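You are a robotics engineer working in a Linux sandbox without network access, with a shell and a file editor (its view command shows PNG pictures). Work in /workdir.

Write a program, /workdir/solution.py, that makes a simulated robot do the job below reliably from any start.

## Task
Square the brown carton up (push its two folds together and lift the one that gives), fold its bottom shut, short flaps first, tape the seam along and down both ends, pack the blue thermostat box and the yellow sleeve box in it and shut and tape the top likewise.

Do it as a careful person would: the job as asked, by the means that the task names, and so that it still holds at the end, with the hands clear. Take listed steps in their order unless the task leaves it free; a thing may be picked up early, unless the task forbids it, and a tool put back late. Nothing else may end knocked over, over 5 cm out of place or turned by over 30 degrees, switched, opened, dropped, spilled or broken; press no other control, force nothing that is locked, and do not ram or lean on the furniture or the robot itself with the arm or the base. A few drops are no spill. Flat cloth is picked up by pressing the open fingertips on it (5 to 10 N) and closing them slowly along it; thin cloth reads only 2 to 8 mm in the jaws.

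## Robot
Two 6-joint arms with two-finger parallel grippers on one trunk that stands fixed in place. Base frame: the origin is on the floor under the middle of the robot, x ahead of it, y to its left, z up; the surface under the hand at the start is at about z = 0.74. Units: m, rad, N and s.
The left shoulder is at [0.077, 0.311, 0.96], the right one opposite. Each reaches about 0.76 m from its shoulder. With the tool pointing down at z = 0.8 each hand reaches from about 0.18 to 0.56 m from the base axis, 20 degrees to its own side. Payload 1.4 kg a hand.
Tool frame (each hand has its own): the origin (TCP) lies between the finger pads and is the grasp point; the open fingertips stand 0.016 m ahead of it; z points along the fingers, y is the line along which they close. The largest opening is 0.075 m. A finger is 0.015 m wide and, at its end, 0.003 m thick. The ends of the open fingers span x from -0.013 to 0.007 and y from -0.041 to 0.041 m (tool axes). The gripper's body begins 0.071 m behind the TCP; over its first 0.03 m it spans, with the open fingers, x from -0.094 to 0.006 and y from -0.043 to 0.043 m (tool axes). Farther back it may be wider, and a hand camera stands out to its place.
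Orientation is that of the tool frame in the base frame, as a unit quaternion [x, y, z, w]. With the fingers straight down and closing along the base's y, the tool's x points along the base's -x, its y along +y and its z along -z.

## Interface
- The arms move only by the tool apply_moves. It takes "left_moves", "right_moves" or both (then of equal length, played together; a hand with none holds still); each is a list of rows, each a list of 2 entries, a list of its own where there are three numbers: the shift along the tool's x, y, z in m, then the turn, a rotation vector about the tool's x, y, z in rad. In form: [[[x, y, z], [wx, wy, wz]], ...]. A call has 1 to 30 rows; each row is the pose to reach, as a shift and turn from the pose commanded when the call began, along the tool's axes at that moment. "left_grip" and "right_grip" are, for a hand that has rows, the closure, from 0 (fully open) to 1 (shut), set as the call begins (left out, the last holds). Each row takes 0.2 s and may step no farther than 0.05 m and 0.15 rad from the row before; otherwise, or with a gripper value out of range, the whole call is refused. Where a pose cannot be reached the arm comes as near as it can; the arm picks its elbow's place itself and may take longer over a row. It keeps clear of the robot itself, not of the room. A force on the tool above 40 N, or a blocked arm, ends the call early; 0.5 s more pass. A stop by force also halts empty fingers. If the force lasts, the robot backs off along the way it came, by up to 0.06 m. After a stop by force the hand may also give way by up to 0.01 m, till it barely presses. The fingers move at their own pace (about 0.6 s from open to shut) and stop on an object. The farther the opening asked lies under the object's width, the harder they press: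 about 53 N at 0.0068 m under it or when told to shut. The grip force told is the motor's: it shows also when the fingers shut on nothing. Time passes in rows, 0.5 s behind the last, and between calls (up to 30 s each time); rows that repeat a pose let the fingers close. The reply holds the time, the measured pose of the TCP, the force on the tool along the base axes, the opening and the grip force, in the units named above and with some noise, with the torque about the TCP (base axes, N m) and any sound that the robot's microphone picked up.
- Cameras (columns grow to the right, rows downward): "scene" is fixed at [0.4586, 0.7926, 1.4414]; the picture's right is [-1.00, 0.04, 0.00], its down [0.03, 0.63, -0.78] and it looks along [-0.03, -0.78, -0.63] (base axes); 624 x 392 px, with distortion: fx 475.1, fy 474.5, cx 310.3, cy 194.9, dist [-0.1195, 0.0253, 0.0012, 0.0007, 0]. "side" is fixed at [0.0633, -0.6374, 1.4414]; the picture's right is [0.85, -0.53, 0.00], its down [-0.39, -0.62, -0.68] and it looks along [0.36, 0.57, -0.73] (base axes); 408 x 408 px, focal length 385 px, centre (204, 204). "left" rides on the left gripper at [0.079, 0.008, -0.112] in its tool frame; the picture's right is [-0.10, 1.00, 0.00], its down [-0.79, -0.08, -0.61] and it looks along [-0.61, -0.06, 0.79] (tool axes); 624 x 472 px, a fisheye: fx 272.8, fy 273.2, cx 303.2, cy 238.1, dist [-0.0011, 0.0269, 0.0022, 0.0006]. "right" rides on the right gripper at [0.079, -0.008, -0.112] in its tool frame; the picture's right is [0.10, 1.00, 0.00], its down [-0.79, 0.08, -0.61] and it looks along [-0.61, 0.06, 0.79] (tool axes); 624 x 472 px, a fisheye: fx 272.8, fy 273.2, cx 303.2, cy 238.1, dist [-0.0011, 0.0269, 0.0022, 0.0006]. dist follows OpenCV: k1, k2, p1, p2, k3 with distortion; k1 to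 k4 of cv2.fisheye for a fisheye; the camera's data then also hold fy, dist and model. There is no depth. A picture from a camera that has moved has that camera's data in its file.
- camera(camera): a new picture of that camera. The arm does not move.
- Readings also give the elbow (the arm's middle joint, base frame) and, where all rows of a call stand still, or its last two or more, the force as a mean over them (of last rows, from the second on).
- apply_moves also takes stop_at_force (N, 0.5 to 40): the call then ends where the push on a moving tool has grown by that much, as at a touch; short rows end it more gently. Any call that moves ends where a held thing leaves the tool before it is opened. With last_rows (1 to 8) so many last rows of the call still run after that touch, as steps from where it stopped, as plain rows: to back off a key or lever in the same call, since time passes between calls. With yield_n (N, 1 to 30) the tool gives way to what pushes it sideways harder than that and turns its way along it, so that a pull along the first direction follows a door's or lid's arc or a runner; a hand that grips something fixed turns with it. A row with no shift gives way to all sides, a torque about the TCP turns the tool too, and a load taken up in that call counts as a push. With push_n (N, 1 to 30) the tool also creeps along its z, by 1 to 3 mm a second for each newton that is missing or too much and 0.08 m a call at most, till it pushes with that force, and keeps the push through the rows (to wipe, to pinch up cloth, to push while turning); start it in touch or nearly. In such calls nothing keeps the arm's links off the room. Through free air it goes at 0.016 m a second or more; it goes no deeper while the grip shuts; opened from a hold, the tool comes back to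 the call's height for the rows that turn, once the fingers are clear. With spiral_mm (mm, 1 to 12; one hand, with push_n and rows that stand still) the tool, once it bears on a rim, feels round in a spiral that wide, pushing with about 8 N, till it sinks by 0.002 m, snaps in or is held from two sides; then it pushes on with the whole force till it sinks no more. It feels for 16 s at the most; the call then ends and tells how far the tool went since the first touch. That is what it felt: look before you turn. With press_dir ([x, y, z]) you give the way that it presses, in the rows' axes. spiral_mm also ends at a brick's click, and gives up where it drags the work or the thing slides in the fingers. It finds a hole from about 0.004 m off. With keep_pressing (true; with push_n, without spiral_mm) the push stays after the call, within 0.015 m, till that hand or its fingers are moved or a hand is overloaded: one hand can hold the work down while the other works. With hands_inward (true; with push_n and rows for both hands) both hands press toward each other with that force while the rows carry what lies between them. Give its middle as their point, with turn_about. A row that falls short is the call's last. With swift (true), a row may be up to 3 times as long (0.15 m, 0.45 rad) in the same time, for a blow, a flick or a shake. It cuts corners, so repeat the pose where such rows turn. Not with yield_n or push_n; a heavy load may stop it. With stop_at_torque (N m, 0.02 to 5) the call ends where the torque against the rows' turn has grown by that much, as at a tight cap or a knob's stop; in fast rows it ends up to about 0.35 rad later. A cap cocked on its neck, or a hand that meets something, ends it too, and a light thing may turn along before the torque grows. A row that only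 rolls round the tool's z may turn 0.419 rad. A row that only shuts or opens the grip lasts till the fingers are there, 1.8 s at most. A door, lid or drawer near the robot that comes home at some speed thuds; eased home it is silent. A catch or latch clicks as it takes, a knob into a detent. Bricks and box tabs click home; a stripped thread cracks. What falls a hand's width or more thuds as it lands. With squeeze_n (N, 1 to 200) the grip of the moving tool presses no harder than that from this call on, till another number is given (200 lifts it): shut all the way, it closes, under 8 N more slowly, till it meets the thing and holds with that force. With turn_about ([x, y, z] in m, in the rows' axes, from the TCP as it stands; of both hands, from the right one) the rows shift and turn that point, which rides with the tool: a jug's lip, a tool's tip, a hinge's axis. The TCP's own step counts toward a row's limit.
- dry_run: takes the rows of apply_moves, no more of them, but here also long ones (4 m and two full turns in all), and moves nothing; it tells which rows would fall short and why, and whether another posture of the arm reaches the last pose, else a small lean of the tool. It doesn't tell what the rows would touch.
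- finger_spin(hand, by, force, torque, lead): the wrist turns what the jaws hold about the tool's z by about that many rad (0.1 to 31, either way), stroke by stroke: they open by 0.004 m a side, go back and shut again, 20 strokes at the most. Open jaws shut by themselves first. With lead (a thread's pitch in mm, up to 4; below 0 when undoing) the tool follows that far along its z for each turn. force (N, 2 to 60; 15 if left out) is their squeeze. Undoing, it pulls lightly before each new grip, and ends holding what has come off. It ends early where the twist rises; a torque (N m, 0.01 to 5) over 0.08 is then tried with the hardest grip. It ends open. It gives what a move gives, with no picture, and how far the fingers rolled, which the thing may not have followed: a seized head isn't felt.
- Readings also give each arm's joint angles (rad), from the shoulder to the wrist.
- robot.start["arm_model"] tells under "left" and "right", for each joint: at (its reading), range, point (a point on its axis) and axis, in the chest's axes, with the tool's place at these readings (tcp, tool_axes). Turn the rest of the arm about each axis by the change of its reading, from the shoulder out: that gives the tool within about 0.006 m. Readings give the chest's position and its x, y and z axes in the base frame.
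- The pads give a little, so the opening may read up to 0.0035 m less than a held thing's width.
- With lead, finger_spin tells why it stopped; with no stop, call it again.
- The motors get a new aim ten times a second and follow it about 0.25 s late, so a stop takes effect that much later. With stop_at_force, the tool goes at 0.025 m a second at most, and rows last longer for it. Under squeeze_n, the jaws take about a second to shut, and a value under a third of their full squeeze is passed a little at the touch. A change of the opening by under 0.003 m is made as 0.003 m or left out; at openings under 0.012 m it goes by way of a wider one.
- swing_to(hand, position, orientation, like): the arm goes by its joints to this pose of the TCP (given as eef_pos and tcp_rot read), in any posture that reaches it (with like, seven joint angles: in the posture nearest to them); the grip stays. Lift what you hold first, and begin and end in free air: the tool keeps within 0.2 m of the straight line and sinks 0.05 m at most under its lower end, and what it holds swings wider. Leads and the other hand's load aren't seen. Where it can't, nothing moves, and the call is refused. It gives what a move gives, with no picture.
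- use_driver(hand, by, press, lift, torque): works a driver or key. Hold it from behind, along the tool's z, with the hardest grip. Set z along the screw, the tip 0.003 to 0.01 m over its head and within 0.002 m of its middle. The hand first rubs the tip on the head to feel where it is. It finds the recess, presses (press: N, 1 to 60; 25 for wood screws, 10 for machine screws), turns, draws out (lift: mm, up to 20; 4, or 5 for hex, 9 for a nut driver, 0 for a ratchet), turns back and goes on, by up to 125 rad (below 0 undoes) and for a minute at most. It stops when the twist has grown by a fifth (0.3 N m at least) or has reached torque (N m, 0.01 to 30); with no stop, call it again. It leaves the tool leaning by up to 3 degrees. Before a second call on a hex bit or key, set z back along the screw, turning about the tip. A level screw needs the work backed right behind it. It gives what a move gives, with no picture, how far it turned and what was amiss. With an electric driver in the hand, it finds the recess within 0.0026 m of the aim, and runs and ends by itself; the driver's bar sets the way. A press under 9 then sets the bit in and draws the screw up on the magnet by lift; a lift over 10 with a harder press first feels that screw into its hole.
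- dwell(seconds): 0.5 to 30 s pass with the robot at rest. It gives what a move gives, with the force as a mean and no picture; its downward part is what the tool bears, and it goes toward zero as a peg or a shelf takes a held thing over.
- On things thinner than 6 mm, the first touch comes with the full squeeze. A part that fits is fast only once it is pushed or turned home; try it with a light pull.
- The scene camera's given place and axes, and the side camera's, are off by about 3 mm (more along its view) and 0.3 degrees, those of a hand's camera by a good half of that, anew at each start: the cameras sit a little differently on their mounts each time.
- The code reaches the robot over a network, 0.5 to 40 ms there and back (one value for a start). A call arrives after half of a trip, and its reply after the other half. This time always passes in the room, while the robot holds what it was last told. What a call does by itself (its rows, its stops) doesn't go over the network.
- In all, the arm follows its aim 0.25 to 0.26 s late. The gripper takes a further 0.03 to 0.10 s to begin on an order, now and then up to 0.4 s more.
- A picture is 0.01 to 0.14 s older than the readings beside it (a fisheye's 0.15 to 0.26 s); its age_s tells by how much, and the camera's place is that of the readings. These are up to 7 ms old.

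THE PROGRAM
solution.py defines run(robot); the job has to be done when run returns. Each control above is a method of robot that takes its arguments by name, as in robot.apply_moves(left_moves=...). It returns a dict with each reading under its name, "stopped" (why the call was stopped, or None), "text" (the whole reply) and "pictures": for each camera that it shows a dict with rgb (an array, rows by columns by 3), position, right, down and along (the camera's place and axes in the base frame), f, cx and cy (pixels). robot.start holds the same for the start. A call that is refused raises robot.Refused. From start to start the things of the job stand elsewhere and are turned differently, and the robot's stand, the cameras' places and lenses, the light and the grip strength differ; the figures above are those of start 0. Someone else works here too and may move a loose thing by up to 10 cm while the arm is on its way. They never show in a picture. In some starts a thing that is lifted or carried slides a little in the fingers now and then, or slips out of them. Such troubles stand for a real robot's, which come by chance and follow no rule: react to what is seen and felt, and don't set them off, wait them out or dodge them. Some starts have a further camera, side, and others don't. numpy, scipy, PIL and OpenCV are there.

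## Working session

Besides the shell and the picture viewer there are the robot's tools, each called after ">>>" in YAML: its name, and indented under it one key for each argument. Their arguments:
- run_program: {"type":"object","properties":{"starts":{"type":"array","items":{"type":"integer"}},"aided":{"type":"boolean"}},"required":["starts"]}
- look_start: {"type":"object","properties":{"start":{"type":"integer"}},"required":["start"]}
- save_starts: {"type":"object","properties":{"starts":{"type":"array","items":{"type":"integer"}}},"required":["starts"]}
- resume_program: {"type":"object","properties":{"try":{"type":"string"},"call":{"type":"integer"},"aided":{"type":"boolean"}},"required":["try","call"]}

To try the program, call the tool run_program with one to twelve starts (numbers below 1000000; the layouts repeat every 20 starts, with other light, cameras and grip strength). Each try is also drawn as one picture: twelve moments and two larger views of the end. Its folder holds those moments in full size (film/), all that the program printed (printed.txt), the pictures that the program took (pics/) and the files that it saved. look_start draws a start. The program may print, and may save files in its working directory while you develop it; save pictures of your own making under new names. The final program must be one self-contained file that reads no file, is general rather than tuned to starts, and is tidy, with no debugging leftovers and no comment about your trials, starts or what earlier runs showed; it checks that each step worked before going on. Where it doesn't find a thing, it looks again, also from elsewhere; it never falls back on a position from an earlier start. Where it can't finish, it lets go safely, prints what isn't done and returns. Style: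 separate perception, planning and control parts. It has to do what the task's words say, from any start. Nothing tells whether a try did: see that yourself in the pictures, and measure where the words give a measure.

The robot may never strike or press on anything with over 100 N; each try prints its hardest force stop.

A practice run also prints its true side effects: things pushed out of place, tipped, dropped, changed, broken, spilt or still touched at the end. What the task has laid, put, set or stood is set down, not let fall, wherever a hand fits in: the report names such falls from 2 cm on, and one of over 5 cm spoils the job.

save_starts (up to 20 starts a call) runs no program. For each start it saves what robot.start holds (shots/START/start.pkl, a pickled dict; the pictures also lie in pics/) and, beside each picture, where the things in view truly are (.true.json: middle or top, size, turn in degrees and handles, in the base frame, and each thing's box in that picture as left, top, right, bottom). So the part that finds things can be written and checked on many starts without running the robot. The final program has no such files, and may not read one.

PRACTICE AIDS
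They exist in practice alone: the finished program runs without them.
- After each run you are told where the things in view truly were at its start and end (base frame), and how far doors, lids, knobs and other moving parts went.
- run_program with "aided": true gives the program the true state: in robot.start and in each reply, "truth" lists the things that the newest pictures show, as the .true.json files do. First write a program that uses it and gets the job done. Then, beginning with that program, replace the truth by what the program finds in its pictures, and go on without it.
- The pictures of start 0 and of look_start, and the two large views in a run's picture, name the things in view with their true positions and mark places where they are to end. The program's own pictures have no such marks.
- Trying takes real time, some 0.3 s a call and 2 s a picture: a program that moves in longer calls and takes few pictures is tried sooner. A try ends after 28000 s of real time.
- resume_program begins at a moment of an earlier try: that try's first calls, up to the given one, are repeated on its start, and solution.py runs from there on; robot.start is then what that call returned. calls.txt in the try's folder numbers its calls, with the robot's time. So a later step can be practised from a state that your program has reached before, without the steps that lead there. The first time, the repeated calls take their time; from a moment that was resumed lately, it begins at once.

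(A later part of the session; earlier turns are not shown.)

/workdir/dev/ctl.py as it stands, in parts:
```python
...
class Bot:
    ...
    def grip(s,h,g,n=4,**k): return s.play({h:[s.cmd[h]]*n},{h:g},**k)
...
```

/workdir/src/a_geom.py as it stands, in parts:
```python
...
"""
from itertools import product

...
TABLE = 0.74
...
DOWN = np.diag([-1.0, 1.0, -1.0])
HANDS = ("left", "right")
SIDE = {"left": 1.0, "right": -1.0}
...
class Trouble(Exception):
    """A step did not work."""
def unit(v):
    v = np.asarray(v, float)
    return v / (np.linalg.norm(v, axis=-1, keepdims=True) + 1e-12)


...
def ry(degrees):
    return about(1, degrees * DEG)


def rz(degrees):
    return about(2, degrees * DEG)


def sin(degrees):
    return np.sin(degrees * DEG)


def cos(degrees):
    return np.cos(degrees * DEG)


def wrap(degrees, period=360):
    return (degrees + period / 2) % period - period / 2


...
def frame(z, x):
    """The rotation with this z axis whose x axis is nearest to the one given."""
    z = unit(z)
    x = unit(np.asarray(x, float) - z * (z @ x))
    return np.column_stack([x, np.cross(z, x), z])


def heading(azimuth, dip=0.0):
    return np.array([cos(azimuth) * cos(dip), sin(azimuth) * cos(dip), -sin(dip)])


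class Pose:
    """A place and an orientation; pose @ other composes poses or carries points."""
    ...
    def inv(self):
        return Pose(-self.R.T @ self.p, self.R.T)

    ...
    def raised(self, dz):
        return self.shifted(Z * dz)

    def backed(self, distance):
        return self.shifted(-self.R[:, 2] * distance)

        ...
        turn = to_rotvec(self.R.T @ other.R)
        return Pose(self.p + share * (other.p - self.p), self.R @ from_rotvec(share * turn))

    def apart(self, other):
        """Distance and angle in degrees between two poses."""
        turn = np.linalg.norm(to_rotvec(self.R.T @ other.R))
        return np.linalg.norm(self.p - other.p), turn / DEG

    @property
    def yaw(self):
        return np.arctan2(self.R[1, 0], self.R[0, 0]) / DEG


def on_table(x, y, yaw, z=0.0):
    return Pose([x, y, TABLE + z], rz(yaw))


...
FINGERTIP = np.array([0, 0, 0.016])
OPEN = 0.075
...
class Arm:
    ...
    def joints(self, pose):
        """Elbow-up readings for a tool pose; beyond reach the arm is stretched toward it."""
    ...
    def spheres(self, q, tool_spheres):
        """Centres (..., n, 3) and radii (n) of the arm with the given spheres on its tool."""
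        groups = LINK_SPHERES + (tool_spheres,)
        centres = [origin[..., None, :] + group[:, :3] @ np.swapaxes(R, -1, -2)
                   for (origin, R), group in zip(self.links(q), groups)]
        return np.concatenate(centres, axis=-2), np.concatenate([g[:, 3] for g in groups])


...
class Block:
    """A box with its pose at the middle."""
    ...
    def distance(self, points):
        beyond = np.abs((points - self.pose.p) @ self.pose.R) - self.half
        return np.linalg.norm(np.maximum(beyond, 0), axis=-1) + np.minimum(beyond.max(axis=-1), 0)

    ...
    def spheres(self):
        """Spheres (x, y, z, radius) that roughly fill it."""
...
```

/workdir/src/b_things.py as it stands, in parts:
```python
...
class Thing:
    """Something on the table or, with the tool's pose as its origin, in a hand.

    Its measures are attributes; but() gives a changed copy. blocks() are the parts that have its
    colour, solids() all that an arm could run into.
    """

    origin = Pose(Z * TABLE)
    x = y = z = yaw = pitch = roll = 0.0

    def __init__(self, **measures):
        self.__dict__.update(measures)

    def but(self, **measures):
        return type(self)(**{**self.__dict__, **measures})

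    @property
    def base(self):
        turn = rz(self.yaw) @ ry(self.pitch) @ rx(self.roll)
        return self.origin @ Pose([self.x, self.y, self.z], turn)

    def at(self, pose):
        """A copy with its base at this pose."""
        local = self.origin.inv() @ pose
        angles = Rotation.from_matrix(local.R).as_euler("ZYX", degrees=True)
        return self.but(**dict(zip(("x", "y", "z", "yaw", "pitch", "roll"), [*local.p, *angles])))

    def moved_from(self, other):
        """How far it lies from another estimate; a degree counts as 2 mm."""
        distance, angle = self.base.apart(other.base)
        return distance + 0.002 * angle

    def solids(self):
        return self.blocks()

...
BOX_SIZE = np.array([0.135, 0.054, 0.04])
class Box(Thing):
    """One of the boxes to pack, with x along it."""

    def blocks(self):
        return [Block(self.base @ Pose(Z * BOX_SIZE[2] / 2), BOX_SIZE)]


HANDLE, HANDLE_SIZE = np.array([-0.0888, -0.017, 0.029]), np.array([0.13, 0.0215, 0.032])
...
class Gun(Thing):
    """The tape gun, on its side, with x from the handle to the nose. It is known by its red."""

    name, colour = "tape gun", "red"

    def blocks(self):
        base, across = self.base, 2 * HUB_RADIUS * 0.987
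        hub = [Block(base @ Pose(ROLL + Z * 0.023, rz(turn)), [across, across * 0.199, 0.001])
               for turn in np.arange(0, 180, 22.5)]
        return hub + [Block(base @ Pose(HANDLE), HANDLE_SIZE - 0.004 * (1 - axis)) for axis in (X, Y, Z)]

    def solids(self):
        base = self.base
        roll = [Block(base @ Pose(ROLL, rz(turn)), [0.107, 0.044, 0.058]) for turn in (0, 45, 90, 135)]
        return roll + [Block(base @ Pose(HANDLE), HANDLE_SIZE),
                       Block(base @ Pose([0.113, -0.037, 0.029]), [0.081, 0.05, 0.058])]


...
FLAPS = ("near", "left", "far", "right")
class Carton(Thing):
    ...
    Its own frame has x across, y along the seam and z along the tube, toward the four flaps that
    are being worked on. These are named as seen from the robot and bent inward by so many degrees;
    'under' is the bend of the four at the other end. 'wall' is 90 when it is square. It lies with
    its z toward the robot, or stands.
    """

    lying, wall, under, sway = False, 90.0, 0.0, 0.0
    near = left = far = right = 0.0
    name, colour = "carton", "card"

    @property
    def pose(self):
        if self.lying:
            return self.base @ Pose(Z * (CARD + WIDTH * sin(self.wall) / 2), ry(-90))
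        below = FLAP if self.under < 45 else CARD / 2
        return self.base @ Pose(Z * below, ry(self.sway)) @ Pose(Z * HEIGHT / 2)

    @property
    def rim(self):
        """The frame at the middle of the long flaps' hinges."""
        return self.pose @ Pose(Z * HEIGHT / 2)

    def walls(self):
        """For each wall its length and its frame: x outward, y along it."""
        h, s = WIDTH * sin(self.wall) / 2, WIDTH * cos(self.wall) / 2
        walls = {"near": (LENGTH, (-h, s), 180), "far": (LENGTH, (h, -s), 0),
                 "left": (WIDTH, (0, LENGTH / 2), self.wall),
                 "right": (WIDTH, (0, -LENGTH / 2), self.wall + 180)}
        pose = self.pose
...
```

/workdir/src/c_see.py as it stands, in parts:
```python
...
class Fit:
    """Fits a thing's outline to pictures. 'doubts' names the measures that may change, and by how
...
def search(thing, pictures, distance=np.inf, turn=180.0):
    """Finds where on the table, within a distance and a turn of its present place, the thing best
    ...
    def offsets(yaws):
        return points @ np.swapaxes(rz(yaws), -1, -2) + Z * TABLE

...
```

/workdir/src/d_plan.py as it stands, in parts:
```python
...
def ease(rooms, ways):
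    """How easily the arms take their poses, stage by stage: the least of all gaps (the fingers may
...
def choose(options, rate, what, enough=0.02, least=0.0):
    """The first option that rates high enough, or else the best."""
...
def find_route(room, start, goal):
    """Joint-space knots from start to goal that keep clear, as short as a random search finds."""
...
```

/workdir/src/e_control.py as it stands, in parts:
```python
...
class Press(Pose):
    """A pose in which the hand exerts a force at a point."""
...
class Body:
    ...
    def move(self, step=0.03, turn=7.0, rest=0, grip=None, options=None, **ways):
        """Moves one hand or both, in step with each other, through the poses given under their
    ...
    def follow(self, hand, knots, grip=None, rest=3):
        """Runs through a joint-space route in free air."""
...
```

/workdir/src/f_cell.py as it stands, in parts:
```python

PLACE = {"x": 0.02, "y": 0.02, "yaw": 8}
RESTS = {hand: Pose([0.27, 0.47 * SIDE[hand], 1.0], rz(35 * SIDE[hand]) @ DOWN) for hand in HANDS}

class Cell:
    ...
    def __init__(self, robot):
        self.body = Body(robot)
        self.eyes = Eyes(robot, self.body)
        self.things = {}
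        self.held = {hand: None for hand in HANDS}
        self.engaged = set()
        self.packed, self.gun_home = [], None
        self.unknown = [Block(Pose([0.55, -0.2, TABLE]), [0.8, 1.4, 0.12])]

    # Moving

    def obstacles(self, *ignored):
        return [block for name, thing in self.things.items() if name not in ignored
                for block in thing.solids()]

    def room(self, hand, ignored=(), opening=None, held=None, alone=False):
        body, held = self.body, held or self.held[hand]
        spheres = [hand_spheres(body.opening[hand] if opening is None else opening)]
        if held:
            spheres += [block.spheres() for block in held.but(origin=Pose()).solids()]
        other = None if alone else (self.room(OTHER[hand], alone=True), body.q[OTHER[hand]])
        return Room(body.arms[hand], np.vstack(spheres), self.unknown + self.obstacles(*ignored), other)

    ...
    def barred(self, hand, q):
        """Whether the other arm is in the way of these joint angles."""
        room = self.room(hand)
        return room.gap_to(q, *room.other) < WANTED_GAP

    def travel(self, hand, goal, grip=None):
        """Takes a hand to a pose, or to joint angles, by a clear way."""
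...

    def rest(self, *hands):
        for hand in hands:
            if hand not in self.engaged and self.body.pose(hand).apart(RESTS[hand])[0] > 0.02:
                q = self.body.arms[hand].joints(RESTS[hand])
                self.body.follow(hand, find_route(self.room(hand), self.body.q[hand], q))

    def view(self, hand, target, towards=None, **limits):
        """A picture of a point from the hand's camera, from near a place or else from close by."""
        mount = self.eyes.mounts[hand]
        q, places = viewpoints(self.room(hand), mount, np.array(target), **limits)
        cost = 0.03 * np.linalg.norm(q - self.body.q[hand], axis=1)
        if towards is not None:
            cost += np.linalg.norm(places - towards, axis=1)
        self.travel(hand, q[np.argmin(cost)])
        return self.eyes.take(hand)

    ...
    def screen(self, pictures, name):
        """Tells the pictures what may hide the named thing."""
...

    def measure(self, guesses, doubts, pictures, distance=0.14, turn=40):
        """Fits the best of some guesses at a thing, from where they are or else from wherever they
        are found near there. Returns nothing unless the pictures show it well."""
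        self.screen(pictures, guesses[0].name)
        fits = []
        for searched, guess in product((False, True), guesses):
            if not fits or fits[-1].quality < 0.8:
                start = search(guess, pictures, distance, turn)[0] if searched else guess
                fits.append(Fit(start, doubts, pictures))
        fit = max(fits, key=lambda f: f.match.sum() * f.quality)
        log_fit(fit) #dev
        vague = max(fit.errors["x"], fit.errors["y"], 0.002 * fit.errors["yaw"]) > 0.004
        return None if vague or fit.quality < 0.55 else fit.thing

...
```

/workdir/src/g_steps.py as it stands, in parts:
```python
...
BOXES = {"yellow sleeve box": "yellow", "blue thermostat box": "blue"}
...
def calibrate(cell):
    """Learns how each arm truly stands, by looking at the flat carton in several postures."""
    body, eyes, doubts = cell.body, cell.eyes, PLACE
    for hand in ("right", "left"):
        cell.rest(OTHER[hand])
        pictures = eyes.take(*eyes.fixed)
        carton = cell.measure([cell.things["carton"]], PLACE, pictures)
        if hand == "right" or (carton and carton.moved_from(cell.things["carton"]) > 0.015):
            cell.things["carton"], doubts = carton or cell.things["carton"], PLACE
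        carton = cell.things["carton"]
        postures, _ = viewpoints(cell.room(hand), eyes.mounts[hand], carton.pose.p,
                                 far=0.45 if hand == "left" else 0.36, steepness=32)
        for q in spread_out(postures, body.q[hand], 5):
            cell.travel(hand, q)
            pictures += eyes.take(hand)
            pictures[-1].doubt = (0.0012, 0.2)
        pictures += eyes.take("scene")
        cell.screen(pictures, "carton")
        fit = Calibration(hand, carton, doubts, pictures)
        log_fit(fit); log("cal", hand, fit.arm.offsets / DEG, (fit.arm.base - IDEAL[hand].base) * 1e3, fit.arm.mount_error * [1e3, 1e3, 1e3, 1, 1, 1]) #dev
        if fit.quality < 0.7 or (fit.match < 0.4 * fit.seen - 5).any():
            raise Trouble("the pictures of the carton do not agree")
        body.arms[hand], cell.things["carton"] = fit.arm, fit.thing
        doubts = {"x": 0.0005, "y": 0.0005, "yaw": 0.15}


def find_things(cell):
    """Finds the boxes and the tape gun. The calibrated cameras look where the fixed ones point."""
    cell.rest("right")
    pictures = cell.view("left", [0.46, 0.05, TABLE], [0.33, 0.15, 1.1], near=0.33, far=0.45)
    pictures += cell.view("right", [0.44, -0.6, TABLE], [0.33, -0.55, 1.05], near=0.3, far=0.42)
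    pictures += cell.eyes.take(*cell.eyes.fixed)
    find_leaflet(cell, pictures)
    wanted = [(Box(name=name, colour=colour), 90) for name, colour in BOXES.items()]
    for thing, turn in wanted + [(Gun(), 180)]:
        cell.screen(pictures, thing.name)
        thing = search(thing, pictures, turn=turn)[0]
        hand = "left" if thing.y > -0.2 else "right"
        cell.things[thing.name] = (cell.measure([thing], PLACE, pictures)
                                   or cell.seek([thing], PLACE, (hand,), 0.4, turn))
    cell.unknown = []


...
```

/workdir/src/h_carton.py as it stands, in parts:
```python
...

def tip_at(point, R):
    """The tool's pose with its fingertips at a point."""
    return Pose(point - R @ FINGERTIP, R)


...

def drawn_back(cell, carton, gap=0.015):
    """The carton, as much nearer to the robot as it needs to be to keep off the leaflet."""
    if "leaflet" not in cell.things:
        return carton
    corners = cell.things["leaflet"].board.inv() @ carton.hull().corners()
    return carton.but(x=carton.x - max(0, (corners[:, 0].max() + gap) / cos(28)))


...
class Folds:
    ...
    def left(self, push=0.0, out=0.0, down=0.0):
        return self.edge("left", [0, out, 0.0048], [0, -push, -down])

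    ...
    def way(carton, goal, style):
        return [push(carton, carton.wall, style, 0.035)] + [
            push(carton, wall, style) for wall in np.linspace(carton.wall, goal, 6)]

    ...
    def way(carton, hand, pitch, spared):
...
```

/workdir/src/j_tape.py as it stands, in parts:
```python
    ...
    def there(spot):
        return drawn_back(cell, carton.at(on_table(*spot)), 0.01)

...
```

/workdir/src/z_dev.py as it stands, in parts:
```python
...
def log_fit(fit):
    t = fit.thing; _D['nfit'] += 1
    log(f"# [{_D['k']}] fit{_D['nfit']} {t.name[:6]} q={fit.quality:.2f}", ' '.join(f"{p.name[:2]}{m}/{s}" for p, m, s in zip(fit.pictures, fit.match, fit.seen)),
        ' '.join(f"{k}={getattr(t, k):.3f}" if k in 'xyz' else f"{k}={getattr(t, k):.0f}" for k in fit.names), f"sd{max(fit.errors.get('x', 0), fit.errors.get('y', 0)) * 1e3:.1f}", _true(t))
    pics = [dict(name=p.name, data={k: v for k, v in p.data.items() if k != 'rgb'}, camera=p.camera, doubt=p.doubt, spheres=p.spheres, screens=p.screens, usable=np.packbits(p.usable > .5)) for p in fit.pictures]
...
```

```bash
cd /workdir && cat > dev/ed.py <<'E'
def sub(f,a,b,n=1):
    f='/workdir/src/'+f if '/' not in f else f
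    s=open(f).read(); assert a in s,(f,a); open(f,'w').write(s.replace(a,b) if n==0 else s.replace(a,b,n))
def between(f,a,b,new):
    """replace from marker a up to (not including) marker b (None = end)"""
    f='/workdir/src/'+f if '/' not in f else f
    s=open(f).read(); i=s.index(a); j=len(s) if b is None else s.index(b,i+1); open(f,'w').write(s[:i]+new+s[j:])
E
python3 - <<'E'
exec(open('dev/ed.py').read())
# ---- things
sub('b_things.py','''    colour, solids() all that an arm could run into.
    """
''','''    colour, solids() all that an arm could run into. 'doubts' tells which measures may have changed
    since it was last seen, and by about how much; 'play' tells the same while it is in a hand.
    """
''')
sub('b_things.py','''    x = y = z = yaw = pitch = roll = 0.0
''','''    x = y = z = yaw = pitch = roll = 0.0
    doubts = {"x": 0.02, "y": 0.02, "yaw": 8}
''')
sub('b_things.py','''    """One of the boxes to pack, with x along it."""
''','''    """One of the boxes to pack, with x along it."""

    thickness, squeeze, weight, centre = BOX_SIZE[1], 12, 2.0, Z * BOX_SIZE[2] / 2
    play = {"x": 0.012, "y": 0.002, "z": 0.008, "yaw": 2, "pitch": 10}
''')
sub('b_things.py','''    name, colour = "tape gun", "red"
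''','''    name, colour = "tape gun", "red"
    thickness, squeeze, weight, centre = HANDLE_SIZE[1], 200, 5.0, np.array([0.018, 0, 0.029])
    play = {"x": 0.008, "y": 0.002, "z": 0.005, "yaw": 2, "pitch": 8, "roll": 2}
''')
sub('b_things.py','''    name, colour = "carton", "card"

''','''    name, colour = "carton", "card"

    @property
    def doubts(self):
        loose = {name: 8 for name in FLAPS if getattr(self, name) < 90}
        doubts = dict(Thing.doubts) if self.lying else {**Thing.doubts, **loose}
        if self.under < 45 and not self.lying:
            doubts["sway"] = 3
        if self.under < 45 and self.wall > 5 and loose:
            doubts["wall"] = 11
        return doubts

''')
sub('b_things.py','''    def blocks(self):
        blocks = []
        for name, (length, wall) in self.walls()''','''    def sprung(self):
        """A copy in which folded flaps have sprung back."""
        return self.but(**{name: min(getattr(self, name), 48.0) for name in FLAPS})

    def blocks(self):
        blocks = []
        for name, (length, wall) in self.walls()''')
sub('c_see.py','return points @ np.swapaxes(rz(yaws), -1, -2) + Z * TABLE','return points @ np.swapaxes(rz(yaws), -1, -2) + Z * (TABLE + thing.z)')
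# ---- cell
sub('f_cell.py','''PLACE = {"x": 0.02, "y": 0.02, "yaw": 8}
''','''UNKNOWN = Block(Pose([0.55, -0.2, TABLE]), [0.8, 1.4, 0.12])
''')
between('f_cell.py','        self.things = {}','    # Moving','''        self.things, self.alternatives, self.unknown = {}, [], [UNKNOWN]
        self.held, self.taken_from = dict.fromkeys(HANDS), {}
        self.engaged = set()
        self.packed, self.gun_home = [], None

''')
between('f_cell.py','    def rest(self, *hands):','    def view(','''    def take_up(self, stances, grip):
        """Takes the hands to their poses, first the one whose way is free."""
        arms = self.body.arms
        for hand in sorted(stances, key=lambda h: self.barred(h, arms[h].joints(stances[h]))):
            self.travel(hand, stances[hand], grip)

    def rest(self, *hands):
        for hand in hands:
            if self.free(hand) and self.body.pose(hand).apart(RESTS[hand])[0] > 0.02:
                q = self.body.arms[hand].joints(RESTS[hand])
                self.body.follow(hand, find_route(self.room(hand), self.body.q[hand], q))

    def free(self, hand):
        return not self.held[hand] and hand not in self.engaged

''')
between('f_cell.py','    def measure(self',None,'''    def measure(self, guesses, pictures, distance=0.14, turn=40):
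        """Fits the best of some guesses at a thing, from where they are or else from wherever they
        are found near there. Returns nothing unless the pictures show it well."""
        self.screen(pictures, guesses[0].name)
        fits = []
        for searched, guess in product((False, True), guesses):
            if not fits or fits[-1].quality < 0.8:
                start = search(guess, pictures, distance, turn)[0] if searched else guess
                fits.append(Fit(start, start.doubts, pictures))
        fit = max(fits, key=lambda f: f.match.sum() * f.quality)
        log_fit(fit) #dev
        vague = max(fit.errors["x"], fit.errors["y"], 0.002 * fit.errors["yaw"]) > 0.006
        return None if vague or fit.quality < 0.55 else fit.thing

    def expect(self, carton, *others):
        """Notes what the carton is about to become. The next look also tries what it was."""
        self.alternatives = [self.things["carton"], *others]
        self.things["carton"] = carton

    def look(self, name, hands=HANDS):
        """Brings a thing up to date. If need be, the hands go where they see it better."""
        guesses = [self.things[name]] + [t for t in self.alternatives if t.name == name]
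        found = self.measure(guesses, self.eyes.take("scene", *hands))
        self.things[name] = found or self.seek(guesses, hands)
        self.alternatives = [t for t in self.alternatives if t.name != name]
        return self.things[name]

    def seek(self, guesses, hands=HANDS, distance=0.14, turn=40):
        """Looks for a thing from several sides until it is found."""
        middle = np.mean([block.pose.p for block in guesses[0].blocks()], axis=0)
        pictures = []
        for round_, azimuth in enumerate((100, 160, 60)):
            for hand in list(filter(self.free, hands)) or filter(self.free, HANDS):
                place = middle + 0.3 * heading(SIDE[hand] * azimuth, -50)
                with suppress(Trouble):
                    pictures += self.view(hand, middle, place, far=0.5)
            found = self.measure(guesses, pictures + self.eyes.take(*self.eyes.fixed),
                                 distance * (1 + round_), min(turn * (1 + round_ / 2), 180))
            if found:
                return found
            hands = HANDS
        raise Trouble(f"the {guesses[0].name} is not to be seen")

    def approach(self, name, plan, grip, hands=None):
        """Takes the hands near a thing and looks at it from there, over again until it is where it
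        was expected. plan(thing) gives the hands' stances and the details of what they are to do.
        Returns the thing and these details."""
        stances, details = plan(self.things[name])
        for _ in range(4):
            expected = self.things[name]
            self.take_up(stances, grip)
            thing = self.look(name, hands or tuple(stances))
            stances, details = plan(thing)
            if thing.moved_from(expected) < 0.02:
                self.take_up({hand: stance for hand, stance in stances.items()
                              if not self.body.pose(hand).near(stance, 0.03, 16)}, grip)
                return thing, details
        raise Trouble(f"the {name} does not stay in its place")


def from_first(ways):
    """A plan whose stances are the first poses of the hands' ways."""
    return {hand: way[0] for hand, way in ways.items()}, ways
''')
sub('a_geom.py','from itertools import product','from contextlib import suppress\nfrom itertools import product')
sub('a_geom.py','''    @property
    def yaw(self):''','''    def near(self, other, distance, angle):
        return bool(np.all(np.less(self.apart(other), (distance, angle))))

    @property
    def yaw(self):''')
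# ---- steps
sub('g_steps.py','body, eyes, doubts = cell.body, cell.eyes, PLACE','body, eyes, doubts = cell.body, cell.eyes, Thing.doubts')
sub('g_steps.py','cell.measure([cell.things["carton"]], PLACE, pictures)','cell.measure([cell.things["carton"]], pictures)')
sub('g_steps.py','carton or cell.things["carton"], PLACE','carton or cell.things["carton"], Thing.doubts')
sub('g_steps.py','''(cell.measure([thing], PLACE, pictures)
                                   or cell.seek([thing], PLACE, (hand,), 0.4, turn))''','''(cell.measure([thing], pictures)
                                   or cell.seek([thing], (hand,), 0.4, turn))''')
between('g_steps.py','# Boxes',None,'''# Taking and putting

def hover(pose, height=0.035):
    """The pose from which a grasp is reached, and by which it is left."""
    return pose.backed(0.035).raised(height)


def grasp_ease(rooms, hand, pose):
    return ease(rooms, {hand: [pose, hover(pose, 0.01)]})


def take(cell, hand, name, plan):
    """Grasps a box or the gun. plan(thing) gives the tool's pose in the thing's frame and the
    place that the thing is to go to, which is returned."""
    body = cell.body

    def stance(thing):
        grasp, place = plan(thing)
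        return {hand: hover(thing.base @ grasp)}, (grasp, place)

    thing, (grasp, place) = cell.approach(name, stance, grip=0)
    pose = thing.base @ grasp
    body.move(step=0.018, rest=2, **{hand: [hover(pose, 0.005), pose]})
    body.grip([hand], 1, thing.squeeze, rows=7)
    if abs(body.opening[hand] - thing.thickness) > 0.006:
        body.grip([hand], 0)
        body.move(rest=2, **{hand: [hover(pose, 0.005), hover(pose)]})
        raise Trouble(f"the {name} is not between the fingers")
    held = cell.held[hand] = cell.things.pop(name).but(origin=Pose()).at(grasp.inv())
    cell.taken_from[hand] = thing.base
    body.carried[hand] = [(held.weight, held.base @ held.centre)]
    return place


def lift(cell, hand, height):
    pose = cell.taken_from[hand].raised(height) @ cell.held[hand].base.inv()
    cell.body.move(step=0.012, rest=1, **{hand: [pose]})


def holds(cell, hand):
    return abs(cell.body.opening[hand] - cell.held[hand].thickness) < 0.01


def feel_and_look(cell, hand):
    """Checks that the hand still holds its thing, and measures how it sits in the fingers."""
    held, (picture,) = cell.held[hand], cell.eyes.take(hand)
    if not holds(cell, hand):
        raise Trouble(f"the {held.name} has slipped out of the fingers")
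    tool = cell.body.arms[hand].tool(picture.joints)
    picture.doubt = (0.001, 0.15)
    fit = Fit(held.but(origin=tool), held.play, [picture], (40, 24, 12, 6, 4))
    log_fit(fit) #dev
    if fit.quality > 0.5:
        cell.held[hand] = fit.thing.but(origin=Pose())
    return cell.held[hand]


def let_go(cell, hand, closure=0.0):
    """Opens the hand; its thing is then taken to lie under it."""
    body, held = cell.body, cell.held[hand]
    thing = held.but(origin=Thing.origin).at(body.pose(hand) @ held.base)
    cell.things[held.name] = thing.but(z=0.0, pitch=0.0, roll=0.0)
    cell.held[hand], body.carried[hand] = None, []
    body.grip([hand], closure)
    return cell.things[held.name]


def set_down(cell, hand, place):
    """Lowers the thing in the hand from just above a place, and lets go."""
    body = cell.body
    pose = place @ feel_and_look(cell, hand).base.inv()
    body.move(step=0.008, rest=2, **{hand: [pose.raised(0.012), pose]})
    body.carried[hand] = []
    body.move(step=0.006, **{hand: [pose]})
    name = let_go(cell, hand).name
    body.move(step=0.02, rest=2, **{hand: [hover(pose, 0.005), hover(pose)]})
    cell.look(name, (hand,))


def put(cell, hand, place):
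    cell.travel(hand, place.raised(0.035) @ cell.held[hand].base.inv())
    set_down(cell, hand, place)


# Boxes

SLOTS = [(0.335, 0.205, 0), (0.495, 0.205, 0)]
HANDOVERS = list(product((0.42, 0.36), (0.0, -0.04), (0, 30, 60)))


def box_grasps(tilts=(0, -15, 15, -30, 30, -45), shifts=(0, -0.025, 0.025)):
    """The tool's poses across a box's width, the plainest first."""
    styles = sorted(product((0, 180), tilts, shifts), key=lambda s: abs(s[1]) + 1300 * abs(s[2]))
    return [Pose(R=rz(turn)) @ Pose([shift, 0, 0.03], ry(tilt) @ DOWN)
            for turn, tilt, shift in styles]


def plan_box_move(cell, hand, box, spots):
    """A grasp and a place, at one of the spots (x, y, yaw), with which this hand can move it."""
    rooms = cell.rooms(box.name, opening=OPEN)
    spots = sorted(spots, key=lambda spot: abs(spot[0] - box.x) > 0.09)
    places = [on_table(x, y, yaw + turn) for x, y, yaw in spots for turn in (0, 180)]
    clear = [place for place in places if not any(
        block.distance(box.at(place).solids()[0].spheres()[:, :3]).min() < 0.03
        for block in cell.obstacles(box.name))]

    def ratings(grasp):
        return [min(grasp_ease(rooms, hand, place @ grasp), 0.015) for place in clear]

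    def rate(grasp):
        rating = grasp_ease(rooms, hand, box.base @ grasp)
        return min(rating, max(ratings(grasp), default=-1)) if rating > 0 else rating

    grasp = choose(box_grasps(), rate, f"move the {box.name}", 0.015, 0.006)
    return grasp, clear[np.argmax(ratings(grasp))]


def move_box(cell, hand, name, spots):
    """Moves a box to one of the spots if this hand can. Returns whether it has."""
    try:
        plan_box_move(cell, hand, cell.things[name], spots)
    except Trouble:
        return False
    place = take(cell, hand, name, lambda box: plan_box_move(cell, hand, box, spots))
    lift(cell, hand, 0.035)
    put(cell, hand, place)
    return True


def rake_box(cell, name):
    """Draws a box that is too far away to be grasped nearer, with a fingertip behind it."""
    def ways(box, hand, dip):
        out = unit((box.base.p - [0.25, 0, 0]) * [1, 1, 0])
        edge = np.min(BOX_SIZE[:2] / 2 / (np.abs(out @ box.base.R[:, :2]) + 1e-9))
        R = frame(cos(dip) * out - sin(dip) * Z, -out)
        stages = ((0.03, 0.07), (0.03, 0.016), (-0.06, 0.016), (-0.05, 0.07))
        return {hand: [tip_at(box.base.p + out * (edge + d) + Z * z, R) for d, z in stages]}

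    def plan(box):
        rooms = cell.rooms(name)
        options = [ways(box, hand, dip) for dip in (70, 60, 52) for hand in HANDS]
        return from_first(choose(options, lambda o: ease(rooms, o), f"reach the {name}", 0.012))

    chosen = cell.approach(name, plan, grip=1)[1]
    cell.body.move(step=0.012, rest=2, **chosen)
    cell.look(name, tuple(chosen))


def in_slot(box):
    return abs(wrap(box.yaw, 180)) < 12 and any(np.hypot(box.x - x, box.y - y) < 0.02
                                                for x, y, _ in SLOTS)


def clear_the_table(cell):
    """Lines the boxes up on the left, out of the way. The right hand passes on a far one."""
    for _ in range(8):
        waiting = [name for name in BOXES if name in cell.things and not in_slot(cell.things[name])]
        waiting.sort(key=lambda name: -cell.things[name].y)
        if not waiting:
            return
        if not any(move_box(cell, hand, name, spots)
                   for hand, spots in (("left", SLOTS), ("right", HANDOVERS)) for name in waiting):
            rake_box(cell, max(waiting, key=lambda name: cell.things[name].x))
        cell.rest("right")
    raise Trouble("the boxes do not stay where they are put")
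''')
sub('g_steps.py','''# Taking and putting
''','''# Taking and putting

def tip_at(point, R):
    """The tool's pose with its fingertips at a point."""
    return Pose(point - R @ FINGERTIP, R)


def pressing(point, R, force):
    return Press(tip_at(point, R), force, point)

''')
between('h_carton.py','def tip_at','def drawn_back','')
E
```

```text
(no output)
```

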